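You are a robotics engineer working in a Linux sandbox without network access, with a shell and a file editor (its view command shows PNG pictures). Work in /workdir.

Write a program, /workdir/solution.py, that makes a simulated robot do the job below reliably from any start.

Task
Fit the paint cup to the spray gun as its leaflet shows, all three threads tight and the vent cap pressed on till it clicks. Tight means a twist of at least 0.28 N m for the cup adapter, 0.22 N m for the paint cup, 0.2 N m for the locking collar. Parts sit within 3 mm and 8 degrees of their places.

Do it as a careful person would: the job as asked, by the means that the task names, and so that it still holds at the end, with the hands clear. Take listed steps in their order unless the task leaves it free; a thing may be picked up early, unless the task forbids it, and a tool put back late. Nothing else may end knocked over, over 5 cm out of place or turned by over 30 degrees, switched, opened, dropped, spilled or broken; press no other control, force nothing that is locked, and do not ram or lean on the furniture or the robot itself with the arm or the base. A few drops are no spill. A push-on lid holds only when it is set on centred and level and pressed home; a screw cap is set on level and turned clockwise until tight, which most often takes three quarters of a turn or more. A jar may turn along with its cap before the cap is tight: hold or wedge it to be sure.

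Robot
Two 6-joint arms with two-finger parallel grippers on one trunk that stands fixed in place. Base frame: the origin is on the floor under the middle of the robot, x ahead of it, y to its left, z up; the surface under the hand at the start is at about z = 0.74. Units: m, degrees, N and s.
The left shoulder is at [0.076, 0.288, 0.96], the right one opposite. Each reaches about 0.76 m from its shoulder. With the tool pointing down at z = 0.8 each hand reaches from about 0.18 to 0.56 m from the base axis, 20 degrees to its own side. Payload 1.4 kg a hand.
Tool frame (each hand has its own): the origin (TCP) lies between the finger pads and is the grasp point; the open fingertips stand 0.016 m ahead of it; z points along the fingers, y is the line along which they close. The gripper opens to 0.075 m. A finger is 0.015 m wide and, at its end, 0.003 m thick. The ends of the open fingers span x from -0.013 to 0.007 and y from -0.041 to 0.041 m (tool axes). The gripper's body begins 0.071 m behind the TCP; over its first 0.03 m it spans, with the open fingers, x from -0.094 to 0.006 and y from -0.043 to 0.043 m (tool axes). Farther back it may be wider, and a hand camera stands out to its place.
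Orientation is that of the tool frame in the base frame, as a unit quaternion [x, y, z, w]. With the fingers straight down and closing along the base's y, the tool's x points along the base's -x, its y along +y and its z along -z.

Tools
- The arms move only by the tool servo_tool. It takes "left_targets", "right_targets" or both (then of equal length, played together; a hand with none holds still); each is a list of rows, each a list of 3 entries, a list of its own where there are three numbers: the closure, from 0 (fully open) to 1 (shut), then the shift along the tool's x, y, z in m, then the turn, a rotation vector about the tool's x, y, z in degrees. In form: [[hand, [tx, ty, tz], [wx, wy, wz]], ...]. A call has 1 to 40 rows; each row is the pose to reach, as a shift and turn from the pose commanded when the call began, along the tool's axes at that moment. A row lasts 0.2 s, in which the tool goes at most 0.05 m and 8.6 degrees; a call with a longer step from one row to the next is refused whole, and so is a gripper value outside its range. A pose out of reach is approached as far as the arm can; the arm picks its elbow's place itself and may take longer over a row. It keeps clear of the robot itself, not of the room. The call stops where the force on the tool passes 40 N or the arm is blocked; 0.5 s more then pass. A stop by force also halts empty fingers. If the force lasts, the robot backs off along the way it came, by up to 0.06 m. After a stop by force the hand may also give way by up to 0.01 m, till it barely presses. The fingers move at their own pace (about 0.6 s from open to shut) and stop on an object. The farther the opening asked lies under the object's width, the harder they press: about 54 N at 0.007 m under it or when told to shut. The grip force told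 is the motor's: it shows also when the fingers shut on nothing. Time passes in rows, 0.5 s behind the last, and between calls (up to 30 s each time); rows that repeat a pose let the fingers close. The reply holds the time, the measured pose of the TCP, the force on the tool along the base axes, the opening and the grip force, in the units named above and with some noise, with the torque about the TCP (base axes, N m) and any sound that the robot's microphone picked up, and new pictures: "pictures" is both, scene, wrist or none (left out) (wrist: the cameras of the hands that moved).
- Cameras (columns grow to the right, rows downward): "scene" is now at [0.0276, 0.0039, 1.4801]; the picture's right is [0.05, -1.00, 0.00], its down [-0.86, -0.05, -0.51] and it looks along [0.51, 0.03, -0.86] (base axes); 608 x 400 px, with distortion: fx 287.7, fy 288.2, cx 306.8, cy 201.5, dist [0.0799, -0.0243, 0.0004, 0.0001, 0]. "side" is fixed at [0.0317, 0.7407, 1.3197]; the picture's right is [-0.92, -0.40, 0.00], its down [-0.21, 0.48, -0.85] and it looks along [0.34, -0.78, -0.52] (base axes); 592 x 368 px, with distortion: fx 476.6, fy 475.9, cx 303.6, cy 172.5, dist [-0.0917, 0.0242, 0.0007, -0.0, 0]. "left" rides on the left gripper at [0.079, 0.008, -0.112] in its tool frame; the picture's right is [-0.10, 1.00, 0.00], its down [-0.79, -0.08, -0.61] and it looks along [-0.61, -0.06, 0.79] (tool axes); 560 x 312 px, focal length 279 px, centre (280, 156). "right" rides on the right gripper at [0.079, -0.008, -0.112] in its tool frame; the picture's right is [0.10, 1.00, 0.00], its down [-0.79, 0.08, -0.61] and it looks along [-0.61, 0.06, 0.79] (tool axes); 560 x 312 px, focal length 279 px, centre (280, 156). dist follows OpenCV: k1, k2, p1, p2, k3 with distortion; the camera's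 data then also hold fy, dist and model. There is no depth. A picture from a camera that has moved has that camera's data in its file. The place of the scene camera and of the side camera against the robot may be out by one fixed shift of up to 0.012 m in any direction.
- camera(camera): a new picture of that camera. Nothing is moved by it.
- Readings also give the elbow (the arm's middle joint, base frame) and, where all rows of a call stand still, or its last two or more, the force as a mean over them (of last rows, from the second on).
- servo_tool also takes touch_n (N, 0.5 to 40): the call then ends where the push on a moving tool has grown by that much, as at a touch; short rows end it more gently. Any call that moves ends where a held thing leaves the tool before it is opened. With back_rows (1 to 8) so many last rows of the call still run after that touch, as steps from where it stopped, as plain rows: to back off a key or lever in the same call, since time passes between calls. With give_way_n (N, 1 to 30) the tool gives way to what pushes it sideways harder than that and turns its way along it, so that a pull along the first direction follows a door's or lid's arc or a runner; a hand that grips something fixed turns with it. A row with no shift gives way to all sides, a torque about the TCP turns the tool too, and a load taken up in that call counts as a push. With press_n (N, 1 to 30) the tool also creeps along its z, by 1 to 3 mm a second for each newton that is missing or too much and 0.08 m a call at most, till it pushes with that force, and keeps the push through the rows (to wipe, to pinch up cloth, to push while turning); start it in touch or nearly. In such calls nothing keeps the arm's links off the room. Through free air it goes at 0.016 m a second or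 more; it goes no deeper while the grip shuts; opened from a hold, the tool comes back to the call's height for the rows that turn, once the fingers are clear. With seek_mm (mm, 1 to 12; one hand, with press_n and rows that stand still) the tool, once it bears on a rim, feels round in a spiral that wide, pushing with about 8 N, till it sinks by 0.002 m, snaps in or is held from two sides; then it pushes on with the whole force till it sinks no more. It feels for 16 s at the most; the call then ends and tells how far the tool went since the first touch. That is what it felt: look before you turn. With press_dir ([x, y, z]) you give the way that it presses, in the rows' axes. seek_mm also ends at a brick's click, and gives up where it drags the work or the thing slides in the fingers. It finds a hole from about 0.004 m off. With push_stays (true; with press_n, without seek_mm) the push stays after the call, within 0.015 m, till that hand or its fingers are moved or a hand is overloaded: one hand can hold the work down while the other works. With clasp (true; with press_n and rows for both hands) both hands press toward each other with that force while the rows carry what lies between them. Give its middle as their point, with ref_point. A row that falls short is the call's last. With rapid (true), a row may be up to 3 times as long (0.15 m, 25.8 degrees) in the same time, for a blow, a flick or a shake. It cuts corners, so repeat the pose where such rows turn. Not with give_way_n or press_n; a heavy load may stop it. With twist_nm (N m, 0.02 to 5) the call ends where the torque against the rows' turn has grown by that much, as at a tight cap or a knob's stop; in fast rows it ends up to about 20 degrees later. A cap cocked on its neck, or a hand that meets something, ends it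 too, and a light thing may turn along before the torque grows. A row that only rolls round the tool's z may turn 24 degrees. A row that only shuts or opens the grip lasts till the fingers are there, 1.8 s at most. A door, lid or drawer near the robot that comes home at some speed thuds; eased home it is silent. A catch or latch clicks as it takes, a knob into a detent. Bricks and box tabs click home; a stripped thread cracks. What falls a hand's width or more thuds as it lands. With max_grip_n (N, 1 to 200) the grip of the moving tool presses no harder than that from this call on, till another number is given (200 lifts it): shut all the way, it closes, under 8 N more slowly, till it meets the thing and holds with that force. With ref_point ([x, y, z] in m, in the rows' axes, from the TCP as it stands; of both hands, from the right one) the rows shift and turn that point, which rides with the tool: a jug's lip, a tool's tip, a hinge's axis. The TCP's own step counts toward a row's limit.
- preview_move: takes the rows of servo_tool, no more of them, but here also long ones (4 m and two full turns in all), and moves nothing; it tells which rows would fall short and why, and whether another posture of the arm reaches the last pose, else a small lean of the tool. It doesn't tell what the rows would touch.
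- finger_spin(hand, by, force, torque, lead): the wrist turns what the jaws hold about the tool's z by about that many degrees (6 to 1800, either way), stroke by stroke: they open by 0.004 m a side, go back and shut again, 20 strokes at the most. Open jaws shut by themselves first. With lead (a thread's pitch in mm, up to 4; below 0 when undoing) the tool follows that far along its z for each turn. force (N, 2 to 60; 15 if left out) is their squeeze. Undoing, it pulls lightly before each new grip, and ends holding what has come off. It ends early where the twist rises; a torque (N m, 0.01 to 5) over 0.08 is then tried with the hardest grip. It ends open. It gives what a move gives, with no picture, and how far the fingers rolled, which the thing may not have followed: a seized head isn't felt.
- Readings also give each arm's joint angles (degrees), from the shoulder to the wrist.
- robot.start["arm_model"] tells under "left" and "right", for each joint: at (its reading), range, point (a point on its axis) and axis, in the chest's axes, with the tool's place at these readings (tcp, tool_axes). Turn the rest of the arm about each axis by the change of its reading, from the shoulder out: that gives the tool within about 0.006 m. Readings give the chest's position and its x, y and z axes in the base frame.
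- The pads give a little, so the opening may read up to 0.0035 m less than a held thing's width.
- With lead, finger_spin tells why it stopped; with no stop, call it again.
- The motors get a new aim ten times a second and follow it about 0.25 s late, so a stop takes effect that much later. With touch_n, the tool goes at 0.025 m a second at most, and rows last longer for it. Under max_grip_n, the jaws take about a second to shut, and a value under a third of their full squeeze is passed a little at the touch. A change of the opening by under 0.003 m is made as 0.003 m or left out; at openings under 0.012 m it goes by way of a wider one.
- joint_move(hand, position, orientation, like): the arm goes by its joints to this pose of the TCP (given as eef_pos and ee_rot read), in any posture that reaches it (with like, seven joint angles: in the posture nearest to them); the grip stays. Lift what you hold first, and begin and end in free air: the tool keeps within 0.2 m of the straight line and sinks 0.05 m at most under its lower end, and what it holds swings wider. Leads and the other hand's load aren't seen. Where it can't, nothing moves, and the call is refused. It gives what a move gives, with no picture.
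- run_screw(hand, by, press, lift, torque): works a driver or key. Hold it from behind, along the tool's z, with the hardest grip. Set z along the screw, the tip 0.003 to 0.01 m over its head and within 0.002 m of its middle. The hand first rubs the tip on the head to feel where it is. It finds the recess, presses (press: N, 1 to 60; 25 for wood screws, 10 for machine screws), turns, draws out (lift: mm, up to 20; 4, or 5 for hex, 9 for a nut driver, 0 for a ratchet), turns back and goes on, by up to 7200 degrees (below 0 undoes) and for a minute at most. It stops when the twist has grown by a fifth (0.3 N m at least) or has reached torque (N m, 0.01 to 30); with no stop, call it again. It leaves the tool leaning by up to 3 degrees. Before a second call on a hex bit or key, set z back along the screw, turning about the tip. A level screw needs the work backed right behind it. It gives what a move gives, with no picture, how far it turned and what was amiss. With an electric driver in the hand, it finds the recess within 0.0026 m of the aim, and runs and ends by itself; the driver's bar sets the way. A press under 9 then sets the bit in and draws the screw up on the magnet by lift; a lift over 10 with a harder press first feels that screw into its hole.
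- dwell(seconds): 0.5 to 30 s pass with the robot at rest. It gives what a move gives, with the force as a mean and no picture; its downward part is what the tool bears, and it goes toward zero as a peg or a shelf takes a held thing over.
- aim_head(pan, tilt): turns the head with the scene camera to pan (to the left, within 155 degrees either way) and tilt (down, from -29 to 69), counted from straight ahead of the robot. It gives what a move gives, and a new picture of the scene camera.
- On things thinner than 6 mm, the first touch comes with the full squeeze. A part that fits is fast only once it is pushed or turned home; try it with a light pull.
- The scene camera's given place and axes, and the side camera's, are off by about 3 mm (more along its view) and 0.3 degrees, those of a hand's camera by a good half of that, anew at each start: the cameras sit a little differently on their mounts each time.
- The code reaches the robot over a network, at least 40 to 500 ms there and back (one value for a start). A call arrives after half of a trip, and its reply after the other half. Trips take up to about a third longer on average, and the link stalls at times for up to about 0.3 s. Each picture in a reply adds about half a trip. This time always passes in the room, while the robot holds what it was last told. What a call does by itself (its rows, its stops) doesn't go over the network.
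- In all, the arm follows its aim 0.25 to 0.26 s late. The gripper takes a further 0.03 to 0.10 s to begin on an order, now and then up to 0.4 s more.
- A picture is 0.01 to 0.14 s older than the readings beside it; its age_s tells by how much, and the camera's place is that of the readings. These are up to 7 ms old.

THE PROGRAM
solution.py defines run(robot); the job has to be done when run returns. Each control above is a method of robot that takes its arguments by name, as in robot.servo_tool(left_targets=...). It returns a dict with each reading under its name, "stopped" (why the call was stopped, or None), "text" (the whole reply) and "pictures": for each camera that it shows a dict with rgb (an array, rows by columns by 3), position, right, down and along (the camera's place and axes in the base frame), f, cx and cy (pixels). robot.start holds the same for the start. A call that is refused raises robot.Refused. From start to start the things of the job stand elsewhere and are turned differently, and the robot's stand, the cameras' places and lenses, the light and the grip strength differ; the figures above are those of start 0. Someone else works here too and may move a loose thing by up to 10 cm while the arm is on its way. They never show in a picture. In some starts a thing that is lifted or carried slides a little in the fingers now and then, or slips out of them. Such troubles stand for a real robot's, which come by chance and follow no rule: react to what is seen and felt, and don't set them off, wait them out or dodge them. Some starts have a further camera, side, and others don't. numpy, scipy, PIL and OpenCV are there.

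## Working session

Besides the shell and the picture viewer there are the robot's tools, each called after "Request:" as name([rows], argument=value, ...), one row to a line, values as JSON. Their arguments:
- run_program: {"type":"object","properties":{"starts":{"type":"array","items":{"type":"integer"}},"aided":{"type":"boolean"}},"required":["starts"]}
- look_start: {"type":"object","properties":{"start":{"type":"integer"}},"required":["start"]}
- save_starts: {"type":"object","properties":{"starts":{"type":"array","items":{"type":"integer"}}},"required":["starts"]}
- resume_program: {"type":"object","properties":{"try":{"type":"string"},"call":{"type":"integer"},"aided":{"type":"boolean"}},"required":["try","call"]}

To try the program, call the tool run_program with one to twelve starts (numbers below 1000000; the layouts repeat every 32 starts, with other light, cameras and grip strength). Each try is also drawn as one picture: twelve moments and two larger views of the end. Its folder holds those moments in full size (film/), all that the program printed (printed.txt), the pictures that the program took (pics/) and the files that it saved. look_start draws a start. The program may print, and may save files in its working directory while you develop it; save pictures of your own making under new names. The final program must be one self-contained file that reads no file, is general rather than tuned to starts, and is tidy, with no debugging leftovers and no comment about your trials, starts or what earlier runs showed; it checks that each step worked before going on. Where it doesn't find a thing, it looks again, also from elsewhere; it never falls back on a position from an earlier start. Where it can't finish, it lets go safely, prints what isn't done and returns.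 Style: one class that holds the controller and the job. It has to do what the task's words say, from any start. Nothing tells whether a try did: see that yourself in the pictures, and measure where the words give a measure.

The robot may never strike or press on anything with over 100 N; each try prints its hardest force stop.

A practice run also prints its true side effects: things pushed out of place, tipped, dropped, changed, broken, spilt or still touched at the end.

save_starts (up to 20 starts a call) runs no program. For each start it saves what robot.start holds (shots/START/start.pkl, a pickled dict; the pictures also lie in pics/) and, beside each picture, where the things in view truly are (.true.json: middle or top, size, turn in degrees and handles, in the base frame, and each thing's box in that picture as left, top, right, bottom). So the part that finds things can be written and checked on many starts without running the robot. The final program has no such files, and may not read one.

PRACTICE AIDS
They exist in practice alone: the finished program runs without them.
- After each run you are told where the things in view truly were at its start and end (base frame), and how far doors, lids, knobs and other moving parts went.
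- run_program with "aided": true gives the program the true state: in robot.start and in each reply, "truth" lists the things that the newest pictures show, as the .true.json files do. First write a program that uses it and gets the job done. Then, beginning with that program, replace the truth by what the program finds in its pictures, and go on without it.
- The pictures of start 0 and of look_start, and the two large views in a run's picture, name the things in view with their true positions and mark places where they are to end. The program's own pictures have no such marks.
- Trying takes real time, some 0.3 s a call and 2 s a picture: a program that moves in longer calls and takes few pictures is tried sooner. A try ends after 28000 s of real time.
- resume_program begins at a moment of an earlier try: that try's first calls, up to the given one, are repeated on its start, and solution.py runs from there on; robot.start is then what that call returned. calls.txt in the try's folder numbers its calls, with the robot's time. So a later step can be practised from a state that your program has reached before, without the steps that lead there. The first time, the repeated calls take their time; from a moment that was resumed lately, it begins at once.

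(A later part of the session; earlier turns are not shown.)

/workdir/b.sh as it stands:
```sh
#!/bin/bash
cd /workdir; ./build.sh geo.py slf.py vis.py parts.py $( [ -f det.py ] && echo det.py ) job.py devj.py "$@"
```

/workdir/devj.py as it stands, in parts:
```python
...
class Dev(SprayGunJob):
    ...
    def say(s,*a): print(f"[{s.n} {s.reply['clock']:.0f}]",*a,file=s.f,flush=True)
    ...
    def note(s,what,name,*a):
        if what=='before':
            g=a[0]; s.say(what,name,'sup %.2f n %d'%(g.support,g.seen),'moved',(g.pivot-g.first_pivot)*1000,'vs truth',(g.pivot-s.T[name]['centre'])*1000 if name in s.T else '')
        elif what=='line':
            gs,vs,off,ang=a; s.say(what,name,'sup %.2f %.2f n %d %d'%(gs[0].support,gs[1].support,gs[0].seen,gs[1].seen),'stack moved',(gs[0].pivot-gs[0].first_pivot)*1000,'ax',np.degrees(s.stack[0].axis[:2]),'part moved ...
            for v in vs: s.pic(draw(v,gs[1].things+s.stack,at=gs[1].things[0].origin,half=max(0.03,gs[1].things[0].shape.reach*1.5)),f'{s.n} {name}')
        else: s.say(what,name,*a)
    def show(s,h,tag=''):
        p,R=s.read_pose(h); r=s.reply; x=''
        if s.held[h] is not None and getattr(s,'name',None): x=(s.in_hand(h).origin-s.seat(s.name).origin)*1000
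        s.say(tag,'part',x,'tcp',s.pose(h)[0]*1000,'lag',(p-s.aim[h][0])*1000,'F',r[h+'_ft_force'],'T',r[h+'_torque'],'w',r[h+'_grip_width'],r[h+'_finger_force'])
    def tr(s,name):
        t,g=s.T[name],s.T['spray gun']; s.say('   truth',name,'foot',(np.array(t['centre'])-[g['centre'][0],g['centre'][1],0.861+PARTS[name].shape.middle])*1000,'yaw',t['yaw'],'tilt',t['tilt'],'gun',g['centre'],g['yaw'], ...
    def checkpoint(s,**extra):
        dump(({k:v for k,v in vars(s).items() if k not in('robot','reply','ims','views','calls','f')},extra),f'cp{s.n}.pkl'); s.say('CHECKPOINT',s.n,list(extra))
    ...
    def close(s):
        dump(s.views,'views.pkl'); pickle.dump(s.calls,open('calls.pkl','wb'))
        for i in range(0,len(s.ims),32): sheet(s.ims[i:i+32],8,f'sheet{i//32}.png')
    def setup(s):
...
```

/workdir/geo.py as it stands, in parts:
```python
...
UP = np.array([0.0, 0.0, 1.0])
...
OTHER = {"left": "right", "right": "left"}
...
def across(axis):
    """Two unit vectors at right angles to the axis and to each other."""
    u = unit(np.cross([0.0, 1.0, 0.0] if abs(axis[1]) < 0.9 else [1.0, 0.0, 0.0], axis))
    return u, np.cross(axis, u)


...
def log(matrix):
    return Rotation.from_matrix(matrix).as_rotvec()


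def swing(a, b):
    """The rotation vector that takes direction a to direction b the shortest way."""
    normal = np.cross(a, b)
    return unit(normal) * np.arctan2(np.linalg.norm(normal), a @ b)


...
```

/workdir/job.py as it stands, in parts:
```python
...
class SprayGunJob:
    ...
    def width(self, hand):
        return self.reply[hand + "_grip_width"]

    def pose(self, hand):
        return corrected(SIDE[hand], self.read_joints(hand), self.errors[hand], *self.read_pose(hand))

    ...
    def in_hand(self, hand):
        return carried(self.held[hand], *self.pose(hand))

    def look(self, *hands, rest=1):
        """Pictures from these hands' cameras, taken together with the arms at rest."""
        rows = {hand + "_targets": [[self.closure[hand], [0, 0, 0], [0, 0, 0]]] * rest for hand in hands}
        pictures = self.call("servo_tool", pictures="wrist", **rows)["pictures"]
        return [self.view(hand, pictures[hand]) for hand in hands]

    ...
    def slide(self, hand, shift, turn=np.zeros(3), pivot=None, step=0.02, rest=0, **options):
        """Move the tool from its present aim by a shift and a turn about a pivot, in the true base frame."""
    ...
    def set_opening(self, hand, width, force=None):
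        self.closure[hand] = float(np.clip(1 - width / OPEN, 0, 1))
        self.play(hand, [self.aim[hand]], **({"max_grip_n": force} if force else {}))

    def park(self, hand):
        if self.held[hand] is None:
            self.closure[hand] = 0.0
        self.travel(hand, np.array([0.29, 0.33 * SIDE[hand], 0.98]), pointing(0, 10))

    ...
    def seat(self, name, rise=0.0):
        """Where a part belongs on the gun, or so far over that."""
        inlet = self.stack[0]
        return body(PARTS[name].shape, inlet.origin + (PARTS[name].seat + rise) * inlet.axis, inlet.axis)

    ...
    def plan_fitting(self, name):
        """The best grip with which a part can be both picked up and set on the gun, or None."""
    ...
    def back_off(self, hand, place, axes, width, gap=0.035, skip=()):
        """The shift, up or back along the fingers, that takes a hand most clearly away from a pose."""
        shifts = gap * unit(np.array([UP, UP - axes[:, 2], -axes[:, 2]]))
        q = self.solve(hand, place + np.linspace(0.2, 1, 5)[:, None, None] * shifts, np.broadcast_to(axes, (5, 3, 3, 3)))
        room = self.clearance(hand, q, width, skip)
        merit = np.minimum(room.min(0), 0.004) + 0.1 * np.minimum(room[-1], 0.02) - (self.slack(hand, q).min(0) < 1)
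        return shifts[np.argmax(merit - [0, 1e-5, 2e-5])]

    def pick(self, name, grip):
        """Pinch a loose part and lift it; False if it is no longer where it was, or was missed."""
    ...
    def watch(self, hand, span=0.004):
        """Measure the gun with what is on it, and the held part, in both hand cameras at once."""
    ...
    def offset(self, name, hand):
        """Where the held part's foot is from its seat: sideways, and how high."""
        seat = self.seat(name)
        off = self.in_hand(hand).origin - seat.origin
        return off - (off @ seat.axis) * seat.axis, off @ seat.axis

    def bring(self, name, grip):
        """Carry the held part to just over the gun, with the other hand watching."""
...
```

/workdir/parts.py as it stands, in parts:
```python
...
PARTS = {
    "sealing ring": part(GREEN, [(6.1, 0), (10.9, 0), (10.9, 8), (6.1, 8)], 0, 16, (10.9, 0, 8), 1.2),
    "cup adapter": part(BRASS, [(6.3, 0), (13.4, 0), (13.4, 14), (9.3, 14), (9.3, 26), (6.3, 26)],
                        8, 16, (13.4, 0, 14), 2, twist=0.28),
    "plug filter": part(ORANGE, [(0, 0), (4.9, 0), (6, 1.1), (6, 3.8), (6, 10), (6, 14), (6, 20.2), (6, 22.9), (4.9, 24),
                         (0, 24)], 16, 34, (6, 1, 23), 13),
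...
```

```bash
cd /workdir
cat >> job.py <<'EOF'

    def steer(self, name, hand, rise, aside=0.0, step=0.001, **options):
        """Move the held part, upright, to a height over its seat."""
        thing, goal = self.in_hand(hand), self.seat(name, rise)
        turn = swing(thing.axis, goal.axis)
        shift = goal.origin + aside - thing.origin
        self.slide(hand, shift, turn * (np.linalg.norm(turn) > 0.008), thing.origin,
                   max(step, np.linalg.norm(shift) / 6), **options)
        return self.offset(name, hand)

    def enter(self, name, hand):
        """Dab the held part on its mate, lifting and aiming anew each time, until it slips in."""
        kit, up = PARTS[name], self.stack[0].axis
        entry, (u, v) = kit.entry - kit.seat, across(up)
        for attempt in range(24):
            aside = 0.0003 * np.sqrt(max(attempt - 2, 0)) * (u * np.cos(2.4 * attempt) + v * np.sin(2.4 * attempt))
            side, height = self.steer(name, hand, entry + 0.005, aside)
            if attempt % 4 == 0:
                self.note("line", name, *self.watch(hand), side, 0)
                side, height = self.offset(name, hand)
            for _ in range(4):
                if np.linalg.norm(side - aside) < 0.0005 and height < entry + 0.0035:
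                    break
                side, height = self.steer(name, hand, entry + 0.002, aside)
                self.show(hand, "  hover")
            drop = height - entry + 0.004
            self.slide(hand, -drop * up + 0.7 * (aside - side), step=0.001)
            self.show(hand, f"dab {attempt}")
            if self.offset(name, hand)[1] > entry - 0.002:
                self.slide(hand, -0.003 * up, step=0.001)
                self.show(hand, "  more")
                drop += 0.003
            if self.offset(name, hand)[1] < entry - 0.002:
                return True
            self.slide(hand, (drop + 0.002) * up, step=0.004)
        return False

    def sink(self, name, hand):
        """Lower the held part until it stops following; returns how far the aim has gone beyond that."""
        up, beyond = self.stack[0].axis, 0.0
        for _ in range(20):
            height = self.offset(name, hand)[1]
            drop = float(np.clip(height / 2, 0.003, 0.01))
            self.slide(hand, -drop * up, step=0.002)
            beyond = max(0.0, beyond + drop - (height - self.offset(name, hand)[1]))
            self.show(hand, f"sink {beyond * 1000:.1f}")
            if beyond > 0.005:
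                break
        return beyond

    def twist(self, hand):
        """The torque about the gun's axis with which the held part resists a clockwise turn."""
        inlet = self.stack[0]
        lever = self.pose(hand)[0] - inlet.origin
        lever -= (lever @ inlet.axis) * inlet.axis
        return (self.reply[hand + "_torque"] + np.cross(lever, self.reply[hand + "_ft_force"])) @ inlet.axis

    def bearing_of(self, hand):
        u, v = across(self.stack[0].axis)
        y = self.pose(hand)[1][:, 1]
        return np.degrees(np.arctan2(-y @ u, y @ v)) % 360
EOF
cat > ex9.py <<'EOF'
from devj import *
def arc(j,h,g):
    b=j.bearing_of(h); ok=lambda a:np.abs((g.turns-a+180)%360-180).min()<3
    cw=0
    while ok(b-cw-5) and cw<200: cw+=5
    ccw=0
    while ok(b+ccw+5) and ccw<200: ccw+=5
    return cw,ccw
def screw(j,name,h,g,beyond,forces=(8,8,8,8,12,16,20,25,30)):
    kit=PARTS[name]; up=j.stack[0].axis; j.park(OTHER[h]); total=0
    for f in forces:
        cw,ccw=arc(j,h,g); j.say('arc',cw,ccw,'grip',f)
        j.set_opening(h,0,force=f); cw=min(cw,120); n=max(1,int(cw//30)); tw=0
        for i in range(n):
            st=j.slide(h,0*UP,-np.radians(cw/n)*up,j.stack[0].origin+up*((j.pose(h)[0]-j.stack[0].origin)@up),step=0.02,pictures='scene' if i==n-1 else 'none'); total+=cw/n
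            tw=j.twist(h); j.show(h,f'turn {total:.0f} tw {tw:.2f} {st}')
        j.tr(name)
        if tw>kit.twist+0.12: break
        j.slide(h,beyond*up); j.set_opening(h,2*kit.band[0]+0.009)
        cw,ccw=arc(j,h,g); j.slide(h,0*UP,np.radians(min(ccw,120))*up,j.stack[0].origin+up*((j.pose(h)[0]-j.stack[0].origin)@up))
        j.steer(name,h,j.offset(name,h)[1]); j.show(h,'regrip'); j.set_opening(h,0,force=f); j.slide(h,-beyond*up)
def run(robot):
    j=Dev(robot)
    try:
        j.setup(); j.checkpoint()
        for name in list(PARTS)[:4]:
            j.name=name; kit=PARTS[name]
            g=j.plan_fitting(name); h=g.hand; j.say(name,h,g.pitch,g.lowest,len(g.turns))
            j.park(OTHER[h]); ok=j.pick(name,g); j.show(h,f'picked {ok}')
            bearing=j.bring(name,g); j.tr(name); j.checkpoint(g=g,name=name)
            if not j.enter(name,h): break
            beyond=j.sink(name,h)
            j.note('line',name,*j.watch(h),np.zeros(3),0); j.show(h,'end'); j.tr(name); j.checkpoint(g=g,name=name,beyond=beyond)
            if kit.twist: screw(j,name,h,g,0.003)
            j.slide(h,0.003*UP)
            j.set_opening(h,2*kit.band[0]+0.01); j.held[h]=None; j.stack.append(j.seat(name)); j.slide(h,j.back_off(h,*j.pose(h),j.width(h),0.04)); j.look(h); j.tr(name); j.checkpoint(name=name)
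    finally: j.close()
EOF
./b.sh ex9.py
```

```text
(no output)
```

Request:
run_program(starts=[4,33,31], aided=true)

```text
start 4: the program ran to its end; ended at 665 s after 342 calls; force stops 0; side effects: none; picture: runs/016_start4/film.png
truly, at the start (base frame, m): sealing ring middle [0.463, 0.169, 0.753], turned -56.0 degrees; plug filter middle [0.289, 0.086, 0.761], turned 178.0 degrees; cup liner middle [0.337, 0.351, 0.771], turned 131.0 degrees; paint strainer middle [0.499, -0.193, 0.757], turned -7.0 degrees; cup lid middle [0.33, -0.093, 0.763], turned 57.0 degrees; cup adapter middle [0.395, 0.147, 0.762], turned 95.0 degrees; paint cup middle [0.251, 0.025, 0.78], turned -136.0 degrees; locking collar middle [0.496, -0.101, 0.767], turned -81.0 degrees; vent cap middle [0.46, -0.274, 0.756], turned 125.0 degrees; spray gun middle [0.397, 0.036, 0.817], turned -90.0 degrees; gun parts board middle [0.377, 0.053, 0.791], turned -90.0 degrees; spray gun leaflet middle [0.661, 0.047, 0.873], turned -91.0 degrees
truly, at the end (base frame, m): sealing ring middle [0.397, 0.053, 0.867], turned 133.0 degrees; plug filter middle [0.443, 0.051, 0.755], turned -34.0 degrees; cup liner middle [0.337, 0.351, 0.771], turned 131.0 degrees; paint strainer middle [0.499, -0.193, 0.757], turned -7.0 degrees; cup lid middle [0.33, -0.093, 0.763], turned 57.0 degrees; cup adapter middle [0.394, 0.149, 0.762], turned 89.0 degrees; paint cup middle [0.533, 0.137, 0.767], turned -50.0 degrees; locking collar middle [0.496, -0.101, 0.767], turned -81.0 degrees; vent cap middle [0.46, -0.274, 0.756], turned 125.0 degrees; spray gun middle [0.397, 0.036, 0.817], turned -90.0 degrees; gun parts board middle [0.377, 0.053, 0.791], turned -90.0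 degrees; spray gun leaflet middle [0.662, 0.046, 0.873], turned -91.0 degrees

start 33: the program ran to its end; ended at 696 s after 428 calls; force stops 0; side effects: sg cup is still touched; picture: runs/016_start33/film.png
truly, at the start (base frame, m): sealing ring middle [0.263, 0.432, 0.753], turned 138.0 degrees; plug filter middle [0.359, 0.331, 0.761], turned 92.0 degrees; cup liner middle [0.263, 0.188, 0.771], turned -17.0 degrees; paint strainer middle [0.199, 0.045, 0.757], turned -104.0 degrees; cup lid middle [0.456, -0.005, 0.763], turned -117.0 degrees; cup adapter middle [0.452, 0.252, 0.762], turned -100.0 degrees; paint cup middle [0.42, 0.095, 0.78], turned 102.0 degrees; locking collar middle [0.224, -0.17, 0.767], turned 104.0 degrees; vent cap middle [0.225, -0.101, 0.756], turned 51.0 degrees; spray gun middle [0.347, 0.086, 0.817], turned -90.0 degrees; gun parts board middle [0.327, 0.103, 0.791], turned -90.0 degrees; spray gun leaflet middle [0.616, 0.115, 0.873], turned -92.0 degrees
truly, at the end (base frame, m): sealing ring middle [0.355, 0.078, 0.86], turned -28.0 degrees; plug filter middle [0.348, 0.103, 0.897], turned -77.0 degrees; cup liner middle [0.263, 0.188, 0.771], turned -17.0 degrees; paint strainer middle [0.199, 0.045, 0.757], turned -104.0 degrees; cup adapter middle [0.347, 0.103, 0.884], turned -118.0 degrees; paint cup middle [0.35, 0.1, 0.931], turned 47.0 degrees; locking collar middle [0.224, -0.17, 0.767], turned 104.0 degrees; vent cap middle [0.225, -0.101, 0.756], turned 51.0 degrees; spray gun middle [0.347, 0.086, 0.817], turned -90.0 degrees; gun parts board middle [0.327, 0.103, 0.791], turned -90.0 degrees; spray gun leaflet middle [0.616, 0.115, 0.873], turned -92.0 degrees

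start 31: the program crashed; ended at 89 s after 48 calls; force stops 0; side effects: sg seal is still touched; picture: runs/016_start31/film.png
truly, at the start (base frame, m): sealing ring middle [0.404, -0.059, 0.753], turned 110.0 degrees; plug filter middle [0.27, 0.397, 0.761], turned -17.0 degrees; cup liner middle [0.422, 0.23, 0.771], turned 73.0 degrees; paint strainer middle [0.278, -0.024, 0.757], turned -7.0 degrees; cup lid middle [0.342, -0.264, 0.763], turned -147.0 degrees; cup adapter middle [0.355, -0.067, 0.762], turned -101.0 degrees; paint cup middle [0.489, 0.076, 0.78], turned 131.0 degrees; locking collar middle [0.284, 0.145, 0.767], turned -8.0 degrees; vent cap middle [0.478, -0.022, 0.756], turned 162.0 degrees; spray gun middle [0.397, 0.036, 0.817], turned -90.0 degrees; gun parts board middle [0.377, 0.053, 0.791], turned -90.0 degrees; spray gun leaflet middle [0.65, 0.07, 0.873], turned -93.0 degrees
truly, at the end (base frame, m): sealing ring middle [0.396, 0.052, 0.894], turned 92.0 degrees; plug filter middle [0.27, 0.397, 0.761], turned -17.0 degrees; cup liner middle [0.422, 0.23, 0.771], turned 73.0 degrees; paint strainer middle [0.278, -0.024, 0.757], turned -7.0 degrees; cup lid middle [0.342, -0.264, 0.763], turned -147.0 degrees; cup adapter middle [0.355, -0.067, 0.762], turned -101.0 degrees; paint cup middle [0.489, 0.076, 0.78], turned 131.0 degrees; locking collar middle [0.284, 0.145, 0.767], turned -8.0 degrees; vent cap middle [0.478, -0.022, 0.756], turned 162.0 degrees; spray gun middle [0.397, 0.036, 0.817], turned -90.0 degrees; gun parts board middle [0.377, 0.053, 0.791], turned -90.0 degrees; spray gun leaflet middle [0.65, 0.07, 0.873], turned -93.0 degrees; tester case leaflet middle [0.896, -0.167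, 0.873], turned -90.0 degrees
Traceback (most recent call last):
  File "solution.py", line 1238, in run
    bearing=j.bring(name,g); j.tr(name); j.checkpoint(g=g,name=name)
  File "solution.py", line 1066, in bring
    self.face(OTHER[hand], target, 0.2, 15, [unit(self.pose(hand)[1][:, 2] * [1, 1, 0])], self.stack)
    ~~~~~~~~~^^^^^^^^^^^^^^^^^^^^^^^^^^^^^^^^^^^^^^^^^^^^^^^^^^^^^^^^^^^^^^^^^^^^^^^^^^^^^^^^^^^^^^^^
  File "solution.py", line 925, in face
    return self.travel(hand, places[i], axes[i])
           ~~~~~~~~~~~^^^^^^^^^^^^^^^^^^^^^^^^^^
  File "solution.py", line 858, in travel
    raise RuntimeError(f"the {hand} arm was stopped on its way: {stopped}")
RuntimeError: the right arm was stopped on its way: out of reach
```

```bash
cd /workdir && cat > lg.sh <<'EOF'
#!/bin/bash
# compact log: lg.sh run [from] [to]
awk -v a=${2:-0} -v b=${3:-99999} '{n=substr($1,2)+0; if(n>=a&&n<=b) print}' runs/$1/log.txt | sed -E 's/ tcp \[[^]]*\]//; s/ +/ /g; s/\[ /[/g; s/, / /g; s/ off \[0. 0. 0.\] ang 0.0//' | grep -v CHECKPOINT | cut -c1-${4:-190}
EOF
chmod +x lg.sh; ./lg.sh 016_start4 37 130; tail -3 runs/016_start31/log.txt
```

```text
[39 84] before sealing ring sup 0.78 n 111 moved [0.7 -0.1 -0.7] vs truth [-3.2 -2.1 -2.3]
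[43 92] picked True part [61.1 112.4 -88.1] lag [-2.3 1.1 -1.5] F [-1.9 1.3 0.9] T [-0.01 -0.03 -0.01] w 0.0204 21.8
[46 99] line sealing ring sup 0.62 0.68 n 230 120 stack moved [-0. 0. -0.] ax [0.2 0.1] part moved [0.3 0.6 0. ]
[46 99] truth sealing ring foot [3. 18. 25.] yaw -114.0 tilt 1 gun [0.397 0.036 0.817] -90.0 0
[48 102] line sealing ring sup 0.62 0.72 n 209 113 stack moved [0.2 0.1 -0. ] ax [0.3 0.2] part moved [0.1 -0. -0. ] off [0.5 1.6 -0. ] ang 0.0
[49 105] hover part [-0.3 -1.5 20.8] lag [0.8 1. 0.8] F [0.6 0.2 0.3] T [0.01 -0.01 0.02] w 0.0201 21.1
[50 107] hover part [-0.7 -0.3 16.4] lag [-0.1 0.6 -0.7] F [-0.2 -0.2 -0.4] T [0.02 -0.01 0.0] w 0.0201 20.8
[51 108] hover part [-0.6 0.5 16.4] lag [-0.7 1. -2.2] F [-0.4 0.6 0.0] T [0.01 -0.02 0.01] w 0.0201 20.6
[52 109] hover part [-0.6 -0.5 18.3] lag [-1.3 0.5 -2. ] F [-0.7 1.7 -1.4] T [-0.01 -0.01 0.01] w 0.0201 20.7
[53 112] dab 0 part [0.5 -0.1 15.8] lag [-0.8 0.5 1.6] F [-0.2 0.7 -0.4] T [0.04 0.02 -0.01] w 0.0201 20.5
[54 113] more part [0.8 0.1 14.9] lag [-0.5 0.7 3.7] F [0.5 0.8 0.5] T [0.03 0.03 0.02] w 0.0201 20.2
[57 117] hover part [0.3 -0.1 19.8] lag [-0.2 0.9 -0. ] F [0.5 -0.5 0.3] T [-0.01 0.01 0.02] w 0.0201 20.7
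[58 119] hover part [0.5 -0.1 18.6] lag [0.1 0.7 0.5] F [-0.1 0.2 0.4] T [-0.01 0.01 -0.01] w 0.0201 21.3
[59 121] dab 1 part [0.7 0.5 14.2] lag [0.7 1.2 2.6] F [0.9 0.9 1.9] T [0.01 0.01 0.02] w 0.0201 20.6
[60 123] more part [0.3 -0.1 10.9] lag [0.2 0.7 2.2] F [-0.8 1.3 -0.9] T [-0.03 -0.03 -0.03] w 0.0201 20.9
[61 124] sink 2.0 part [0.6 -0.1 7.4] lag [0.5 0.6 4.2] F [-0.3 1.0 0.3] T [0.02 0.02 0.01] w 0.0201 20.7
[62 126] sink 0.8 part [0.3 -0.2 2.5] lag [0.3 0.6 3.1] F [0.2 -0.1 -0.1] T [0.03 -0.02 -0.02] w 0.0201 20.8
[63 127] sink 1.0 part [0.8 -0.1 -0.3] lag [0.7 0.7 3.3] F [0.0 0.4 1.5] T [-0.03 0.02 0.01] w 0.0201 21.1
[64 128] sink 4.1 part [0.8 -0. -0.2] lag [0.7 0.8 6.2] F [0.5 0.5 4.5] T [-0.06 -0.01 -0.03] w 0.0201 21.5
[65 130] sink 7.0 part [0.5 -0.4 -0.3] lag [0.5 0.5 9.1] F [-0.5 -0.2 4.9] T [-0.04 0.01 0.0] w 0.0201 20.9
[66 131] line sealing ring sup 0.65 0.68 n 160 93 stack moved [0.3 -0.1 -0.3] ax [0.4 0.3] part moved [0.3 0.5 -0. ]
[66 131] end part [0.1 -0.1 0.1] lag [0.5 0.5 9.2] F [0.1 0.2 4.4] T [-0.02 0.02 0.0] w 0.0201 21.0
[66 131] truth sealing ring foot [0. 18. 2.] yaw -115.0 tilt 1 gun [0.397 0.035 0.817] -90.0 0
[70 136] truth sealing ring foot [0. 18. 2.] yaw -115.0 tilt 0 gun [0.397 0.035 0.817] -90.0 0
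[70 136] cup adapter left 45.0 0.0020000000000000347 32
[73 144] before cup adapter sup 0.71 n 184 moved [0. 0.3 0.3] vs truth [-1. 1.3 -3.5]
[77 152] > stopped in row 3 (left hand): the held thing left the tool; the commanded pose is now the measured one
[77 152] picked True part [-2.3 96. -97.3] lag [0. 0. 0.] F [-1.6 1.3 0.1] T [0.02 -0.03 -0.01] w 0.0224 0.0
[80 159] line cup adapter sup 0.66 0.18 n 335 244 stack moved [-0.2 0.2 -0.2] ax [0.6 0.1] part moved [-0.1 0. -0.2]
[80 159] truth cup adapter foot [-3. 114. -112.] yaw 89.0 tilt 0 gun [0.397 0.035 0.817] -90.0 0
[82 163] line cup adapter sup 0.66 0.20 n 335 243 stack moved [-0.1 0.1 -0.1] ax [0.7 0.1] part moved [-0.3 -0. -0.4] off [-0.8 -1.1 0. ] ang 0.0
[83 166] hover part [-0.5 -0.4 10. ] lag [0.2 -0. 2.8] F [-0.6 -0.8 -0.5] T [-0.04 0.0 0.0] w 0.0 25.3
[84 167] hover part [-0.6 -0.4 10. ] lag [-0.5 -0.4 2.8] F [0.3 0.2 0.4] T [0.03 0.01 -0.01] w 0.0 24.6
[85 168] hover part [-0.2 0.1 9. ] lag [-0.8 -0.4 1.9] F [-0.3 -0.7 0.1] T [-0.03 -0.01 0.01] w 0.0 25.1
[86 170] dab 0 part [1. 0.5 5.4] lag [0.2 0.1 3.2] F [-0.6 -0.3 1.0] T [0.0 0.02 0.01] w 0.0 24.3
[87 171] sink 2.4 part [2.6 -1. 4.7] lag [1.8 -1.3 5.3] F [0.0 -0.3 0.8] T [0.02 -0.03 0.01] w 0.0 24.7
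[88 173] sink 5.4 part [4. -2.2 4.7] lag [3.3 -2.5 7.9] F [0.4 0.2 1.0] T [0.0 -0.03 0.0] w 0.0 25.1
[89 174] line cup adapter sup 0.71 0.23 n 235 240 stack moved [0. 0.2 -0.1] ax [0.7 -0.1] part moved [0. 0. -0.4]
[89 174] end part [1.9 -2.2 4.8] lag [3.3 -2.5 7.9] F [0.1 0.7 2.4] T [0.0 0.02 0.0] w 0.0 24.9
[89 174] truth cup adapter foot [-3. 114. -112.] yaw 89.0 tilt 0 gun [0.397 0.035 0.817] -90.0 0
[90 178] arc 65 90 grip 8
[92 181] turn 32 tw -0.03 None part [3.3 -2.9 4.3] lag [5.7 -2.6 6.7] F [-1.3 1.2 1.6] T [-0.01 -0.05 -0.03] w 0.0 24.8
[93 182] turn 65 tw 0.02 None part [-6.7 -2.3 -1.8] lag [-1.8 -0.8 1.7] F [-0.3 -0.1 -0.4] T [0.04 0.01 0.02] w 0.0 24.6
[93 182] truth cup adapter foot [-3. 114. -112.] yaw 89.0 tilt 0 gun [0.397 0.035 0.817] -90.0 0
[97 191] regrip part [-0.5 -1.7 -7.4] lag [0.1 -0.2 -2.9] F [1.2 -1.7 0.1] T [-0.01 0.03 -0.02] w 0.036 0.0
[99 195] arc 120 35 grip 8
[101 198] turn 95 tw 0.03 None part [1. -0.4 -7.2] lag [2.3 0.7 0.2] F [1.4 -0.1 1.3] T [0.01 0.02 0.03] w 0.0214 7.7
[102 199] turn 125 tw 0.02 None part [0.7 -1. -6.6] lag [2.3 0.6 0.6] F [0.5 -0.1 -0.2] T [0.01 0.0 0.02] w 0.0214 7.6
[103 201] turn 155 tw -0.02 None part [1. -0.1 -7.1] lag [3. 1.6 0.2] F [-1.0 1.0 0.0] T [0.0 -0.03 -0.02] w 0.0214 8.0
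[104 203] turn 185 tw -0.02 None part [0.4 -1.1 -8.2] lag [2.4 1.2 -0.6] F [-1.3 0.3 -0.8] T [0.02 -0.01 -0.03] w 0.0214 7.8
[104 203] truth cup adapter foot [-3. 113. -112.] yaw 89.0 tilt 0 gun [0.397 0.036 0.817] -90.0 0
[108 210] regrip part [0.2 0.2 -3.2] lag [-0.7 1.2 0.6] F [-1.2 0.5 -0.4] T [-0.04 -0.01 -0.05] w 0.0354 0.1
[110 214] arc 120 35 grip 8
[112 217] turn 215 tw 0.05 None part [4.5 -1.3 -3.1] lag [4.1 -0. 3.5] F [1.0 0.3 1.6] T [-0.02 0.03 0.05] w 0.0119 8.4
[113 219] turn 245 tw 0.05 None part [4.6 -4.5 -2.6] lag [5.3 -1.1 3.8] F [-1.0 0.1 0.0] T [0.0 -0.03 0.05] w 0.0112 6.1
[114 221] > stopped in row 4 (left hand): the held thing left the tool; the commanded pose is now the measured one
[114 221] turn 275 tw 0.02 stopped in row 4 (left hand): the held thing left the tool; the commanded pose is now the measured one part [0.7 -9.6 -1.1] lag [0. 0. 0.] F [-2.4 0.9 1.8] T [-0.0
[115 222] turn 305 tw 0.01 None part [-6.3 -7.5 -0.6] lag [-2.1 1.2 0.4] F [0.1 0.3 -0.3] T [0.0 0.04 0.01] w 0.0 23.3
[115 222] truth cup adapter foot [-3. 113. -112.] yaw 89.0 tilt 0 gun [0.397 0.036 0.817] -90.0 0
[119 232] regrip part [1.5 0.1 0.3] lag [1.4 1.4 -1.5] F [1.4 -1.8 -0.4] T [0.02 0.04 0.0] w 0.036 0.1
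[121 236] arc 125 30 grip 8
[123 238] > stopped in row 4 (left hand): the held thing left the tool; the commanded pose is now the measured one
[123 238] turn 335 tw 0.03 stopped in row 4 (left hand): the held thing left the tool; the commanded pose is now the measured one part [4.3 -4.8 3.6] lag [0. 0. 0.] F [1.8 -1.3 1.1] T [0.0 -
[124 240] turn 365 tw 0.04 None part [0.3 -7.4 2.9] lag [-0.9 -1. -0.8] F [-1.9 1.3 -0.3] T [0.02 -0.02 0.05] w 0.0 0.0
[125 242] turn 395 tw 0.06 None part [-3.8 -4.6 4.4] lag [-1.3 0.8 0.7] F [-2.2 0.2 -0.5] T [0.0 -0.02 0.06] w 0.0 0.1
[126 244] turn 425 tw 0.02 None part [-6.4 -1.8 4.4] lag [-2.1 1.1 0.9] F [-1.3 0.0 -0.3] T [-0.01 -0.03 0.02] w 0.0 0.0
[126 244] truth cup adapter foot [-3. 113. -112.] yaw 89.0 tilt 0 gun [0.397 0.036 0.817] -90.0 0
[130 252] regrip part [1.8 -0.1 7. ] lag [0.8 0.5 0.3] F [0.5 0.0 -1.0] T [0.04 0.01 -0.04] w 0.036 0.1
[39 73] before sealing ring sup 0.73 n 111 moved [-0.1 -0.1 -0.7] vs truth [-3.4 -1.4 -3.5]
[46 82] picked True part [   6.9 -109.1  -99. ] tcp [401.1 -59.1 776.2] lag [-1.1  2.6 -6.7] F [1.4, -0.4, -0.9] T [-0.01, 0.0, 0.05] w 0.0203 21.5
[48 88]    > right hand out of reach, approached as far as the arm can: row 15 (row 15: the arm would meet the other arm; short by 0.02 m and 5.0 degrees)
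```

```bash
cd /workdir && ./lg.sh 016_start33 37 200 150 | grep -v "hover\|regrip" | sed -E 's/ T \[[^]]*\]//' | head -120
```

```text
[39 76] before sealing ring sup 0.74 n 111 moved [0.6 0.7 -2.3] vs truth [-5.8 -2.2 0.7]
[43 82] picked True part [-89.7 325.8 -82.1] lag [-1. -1. -1.8] F [0.6 -0.5 -0.4] w 0.0211 21.6
[46 91] line sealing ring sup 0.51 0.65 n 217 118 stack moved [0.2 -0.1 -0.1] ax [0.6 -0.1] part moved [0. -0.1 0.4]
[46 91] truth sealing ring foot [1. 16. 32.] yaw 43.0 tilt 1 gun [0.347 0.086 0.817] -90.0 0
[48 94] line sealing ring sup 0.49 0.69 n 202 120 stack moved [-0.1 0.1 -0.2] ax [0.8 -0.1] part moved [0.5 -0.1 -0.3] off [-0. -0.1 0. ] ang 0.0
[52 100] dab 0 part [0.4 -0.3 15.5] lag [1.6 0.2 4.9] F [1.1 -0.9 2.6] w 0.0211 21.6
[53 101] more part [0.5 -0.2 15.3] lag [1.6 0.3 7.7] F [1.1 0.3 4.5] w 0.0211 21.8
[60 112] dab 1 part [0.9 0.2 15.3] lag [0.8 0.1 2.7] F [-1.0 0.8 1.4] w 0.0211 21.3
[61 114] more part [1. -0.3 15.2] lag [0.8 -0.3 5.5] F [1.0 -0.5 4.8] w 0.0211 21.8
[68 124] dab 2 part [0.9 0. 15.4] lag [0.7 -0.1 4.3] F [-0.1 0.1 2.0] w 0.0211 21.4
[69 125] more part [0.9 -0.1 15.3] lag [0.8 -0.2 7.2] F [0.8 -1.4 4.1] w 0.0211 21.6
[76 135] dab 3 part [1.9 -1.6 15.5] lag [0.6 0.1 5.5] F [-0.7 0.1 2.3] w 0.0211 21.2
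[77 137] more part [2.2 -1.2 15.4] lag [0.9 0.6 8.4] F [0.2 0.5 4.0] w 0.0211 21.5
[80 141] line sealing ring sup 0.41 0.69 n 179 122 stack moved [-0.4 -0.1 0.3] ax [0.9 -0.5] part moved [-0.1 0.3 -0.1] off [0. -0.4 -0. ] ang 0.0
[85 148] dab 4 part [-0.7 -0.3 13.8] lag [0.9 0.6 3.6] F [0.8 -0.7 2.6] w 0.0211 21.4
[86 149] sink 6.6 part [-0.5 -0.2 13.5] lag [1. 0.6 10.2] F [1.0 -1.1 6.4] w 0.0211 21.1
[87 150] line sealing ring sup 0.48 0.69 n 167 113 stack moved [-0.3 0.1 -0.4] ax [1. -0.3] part moved [-0.3 0.3 -0.3]
[87 150] end part [-1. 0.4 14.8] lag [1. 0.6 10.2] F [0.5 0.3 5.8] w 0.0211 21.6
[87 150] truth sealing ring foot [1. 14. 18.] yaw 42.0 tilt 1 gun [0.347 0.086 0.817] -90.0 0
[91 155] truth sealing ring foot [7. -11. -5.] yaw -28.0 tilt 176 gun [0.347 0.086 0.817] -90.0 0
[91 155] cup adapter left 0.0 0.0050000000000000365 48
[94 163] before cup adapter sup 0.70 n 184 moved [-0.8 0.1 1.8] vs truth [-5.6 1.6 -4.4]
[101 173] picked True part [97.4 151.8 -98.4] lag [-1.8 0. -5.1] F [0.3 -0.4 0.7] w 0.0262 22.0
[104 182] line cup adapter sup 0.57 0.66 n 259 247 stack moved [-0.2 -0.2 -0.2] ax [1.5 -0.1] part moved [-0.5 0. 0.2]
[104 182] truth cup adapter foot [3. 13. 29.] yaw -179.0 tilt 1 gun [0.347 0.086 0.817] -90.0 0
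[106 185] line cup adapter sup 0.53 0.67 n 193 242 stack moved [-0.4 0. 0.6] ax [1.7 0. ] part moved [-0.2 0.3 0.2] off [-2.4 0.4 0.1] ang 0.0
[110 192] dab 0 part [0.1 0.1 4.5] lag [0.9 -0.6 1.4] F [0.7 1.7 0.3] w 0.0262 22.6
[111 193] sink 0.1 part [0.4 0.5 1.6] lag [1.3 -0.2 1.5] F [-1.0 -0.1 -3.1] w 0.0262 22.6
[112 194] sink 2.8 part [0.5 0.9 1.3] lag [1.5 0.2 4.2] F [0.4 -0.9 2.9] w 0.0262 22.1
[113 196] sink 5.9 part [0.2 0.3 1.5] lag [1.1 -0.2 7.3] F [0.9 -0.7 3.5] w 0.0262 21.9
[114 197] line cup adapter sup 0.63 0.68 n 118 244 stack moved [-0.3 0.1 0.4] ax [1.8 0.1] part moved [-0.4 0.1 -0.1]
[114 197] end part [-0.2 -0.7 1.2] lag [1.2 -0. 7.2] F [0.5 -0.4 3.7] w 0.0262 22.0
[114 197] truth cup adapter foot [0. 17. 13.] yaw -180.0 tilt 0 gun [0.347 0.086 0.817] -90.0 0
[115 201] arc 70 165 grip 8
[117 204] turn 35 tw 0.05 None part [0.4 -0.9 0.9] lag [2.1 -0.5 7. ] F [-0.9 -1.0 4.6] w 0.0262 7.2
[118 206] turn 70 tw -0.01 None part [1.8 -0.5 0.8] lag [3.8 -0.2 6.9] F [-0.2 -0.3 3.8] w 0.0262 7.2
[118 206] truth cup adapter foot [0. 17. 13.] yaw 111.0 tilt 0 gun [0.347 0.086 0.817] -90.0 0
[124 217] arc 120 115 grip 8
[126 220] turn 100 tw 0.05 None part [-0.8 -1.1 -1.3] lag [0.2 -2.3 4.5] F [0.1 -1.4 3.1] w 0.0266 6.6
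[127 221] turn 130 tw 0.06 None part [-0. -0.3 -1.5] lag [1.1 -1.8 4.3] F [-0.8 -1.8 4.1] w 0.0266 6.7
[128 223] turn 160 tw 0.05 None part [0.7 -0.3 -1.7] lag [1.9 -1.9 4.1] F [-2.1 0.6 0.4] w 0.0266 6.5
[129 224] turn 190 tw 0.01 None part [2.1 -0. -1.5] lag [3.2 -1.5 4.4] F [0.2 -0.5 1.5] w 0.0266 6.3
[129 224] truth cup adapter foot [0. 17. 12.] yaw -6.0 tilt 0 gun [0.347 0.086 0.817] -91.0 0
[135 236] arc 120 115 grip 8
[137 238] turn 220 tw 0.05 None part [-0.1 -0.1 -2.2] lag [0.6 -0.5 3.2] F [-1.7 0.7 2.6] w 0.0266 7.7
[138 240] turn 250 tw 0.08 None part [-0.4 -1.4 -2.4] lag [0.2 -1.9 3.1] F [1.0 -1.6 2.9] w 0.0266 6.5
[139 242] turn 280 tw 0.05 None part [0.8 -0.4 -2.3] lag [1.8 -1.3 3.1] F [0.0 -1.6 3.4] w 0.0266 7.6
[140 243] turn 310 tw 0.04 None part [1.1 -1.1 -2.7] lag [2.2 -1.6 2.8] F [0.1 0.6 2.2] w 0.0266 7.3
[140 243] truth cup adapter foot [0. 17. 12.] yaw -125.0 tilt 0 gun [0.347 0.086 0.817] -91.0 0
[146 254] arc 120 115 grip 8
[148 257] turn 340 tw 0.04 None part [-0.9 -0.6 -1.3] lag [-1.7 -2.8 3.9] F [-1.2 -0.8 1.1] w 0.0269 5.7
[149 258] turn 370 tw -0.00 None part [0.4 -0.6 -1.5] lag [-0.3 -3.2 3.7] F [0.0 -1.7 3.0] w 0.0269 5.7
[150 260] turn 400 tw 0.05 None part [1.2 0.1 -1.5] lag [0.6 -2.3 3.6] F [0.0 -2.0 3.8] w 0.0269 6.0
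[151 262] turn 430 tw 0.05 None part [2.6 -0.4 -1.8] lag [1.8 -2.3 3.4] F [0.4 -0.3 2.7] w 0.0269 6.0
[151 262] truth cup adapter foot [0. 17. 12.] yaw 117.0 tilt 0 gun [0.347 0.086 0.817] -91.0 0
[157 273] arc 120 115 grip 12
[159 275] turn 460 tw 0.04 None part [-0.3 1. -1.5] lag [0.3 -0.5 3.4] F [-2.9 -0.5 2.0] w 0.0262 11.1
[160 277] turn 490 tw 0.07 None part [0.6 0.5 -1.4] lag [0.6 -1. 3.5] F [0.1 -0.7 3.1] w 0.0262 11.3
[161 279] turn 520 tw 0.08 None part [1.8 1.4 -1.6] lag [1.4 0.4 3.3] F [-1.1 -0.3 2.1] w 0.0262 11.3
[162 280] turn 550 tw 0.04 None part [3. 0.5 -1.5] lag [2. 0.4 3.4] F [1.1 -0.2 3.8] w 0.0262 10.4
[162 280] truth cup adapter foot [0. 17. 11.] yaw -2.0 tilt 0 gun [0.347 0.086 0.817] -91.0 0
[168 291] arc 120 115 grip 16
[170 293] turn 580 tw 0.08 None part [-0.2 -0.5 -0.9] lag [0.1 -1.8 3.7] F [-1.9 -0.8 2.5] w 0.0262 13.0
[171 295] turn 610 tw 0.05 None part [-0. -0.5 -0.8] lag [0.3 -1.8 3.8] F [1.4 -3.1 3.0] w 0.0262 13.1
[172 296] turn 640 tw 0.08 None part [1. -0.3 -1.1] lag [1.4 -1.9 3.6] F [0.3 -1.3 3.6] w 0.0262 14.2
[173 298] turn 670 tw 0.01 None part [2.5 0.4 -1.2] lag [2.9 -0.8 3.5] F [0.0 -0.2 1.3] w 0.0262 14.2
[173 298] truth cup adapter foot [0. 17. 11.] yaw -121.0 tilt 1 gun [0.347 0.086 0.817] -91.0 1
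[179 309] arc 120 115 grip 20
[181 312] turn 700 tw 0.04 None part [-0.5 -0.3 -0.8] lag [0.6 -1.8 3.5] F [-0.1 -1.5 4.1] w 0.0266 16.7
[182 313] turn 730 tw 0.04 None part [-0.4 -0.7 -0.7] lag [0.7 -2.4 3.6] F [-0.4 -1.7 2.1] w 0.0266 16.8
[183 315] turn 760 tw 0.01 None part [0.8 0. -1. ] lag [2. -2. 3.4] F [0.4 -1.8 2.3] w 0.0266 16.2
[184 316] turn 790 tw 0.03 None part [2.4 0.2 -0.7] lag [3.4 -1.5 3.7] F [0.0 0.0 1.7] w 0.0266 16.8
[184 316] truth cup adapter foot [-1. 17. 11.] yaw 120.0 tilt 1 gun [0.347 0.086 0.817] -91.0 1
[190 327] arc 120 115 grip 25
[192 330] turn 820 tw 0.08 None part [-0.4 -2. -0.2] lag [-0.4 -2.7 4. ] F [1.7 -1.8 2.8] w 0.0259 22.6
[193 332] turn 850 tw 0.04 None part [0.2 -0.5 -0.5] lag [1. -1.6 3.7] F [0.4 -2.3 3.8] w 0.0259 22.3
[194 333] turn 880 tw 0.03 None part [0.4 -0.9 -0.2] lag [1.2 -1.9 4. ] F [0.7 -2.2 4.0] w 0.0259 22.2
[195 335] turn 910 tw 0.04 None part [1.2 -0.3 -0.4] lag [2.4 -1.5 3.9] F [1.4 -1.5 3.0] w 0.0259 22.8
[195 335] truth cup adapter foot [-1. 17. 11.] yaw 1.0 tilt 1 gun [0.347 0.086 0.817] -91.0 1
```

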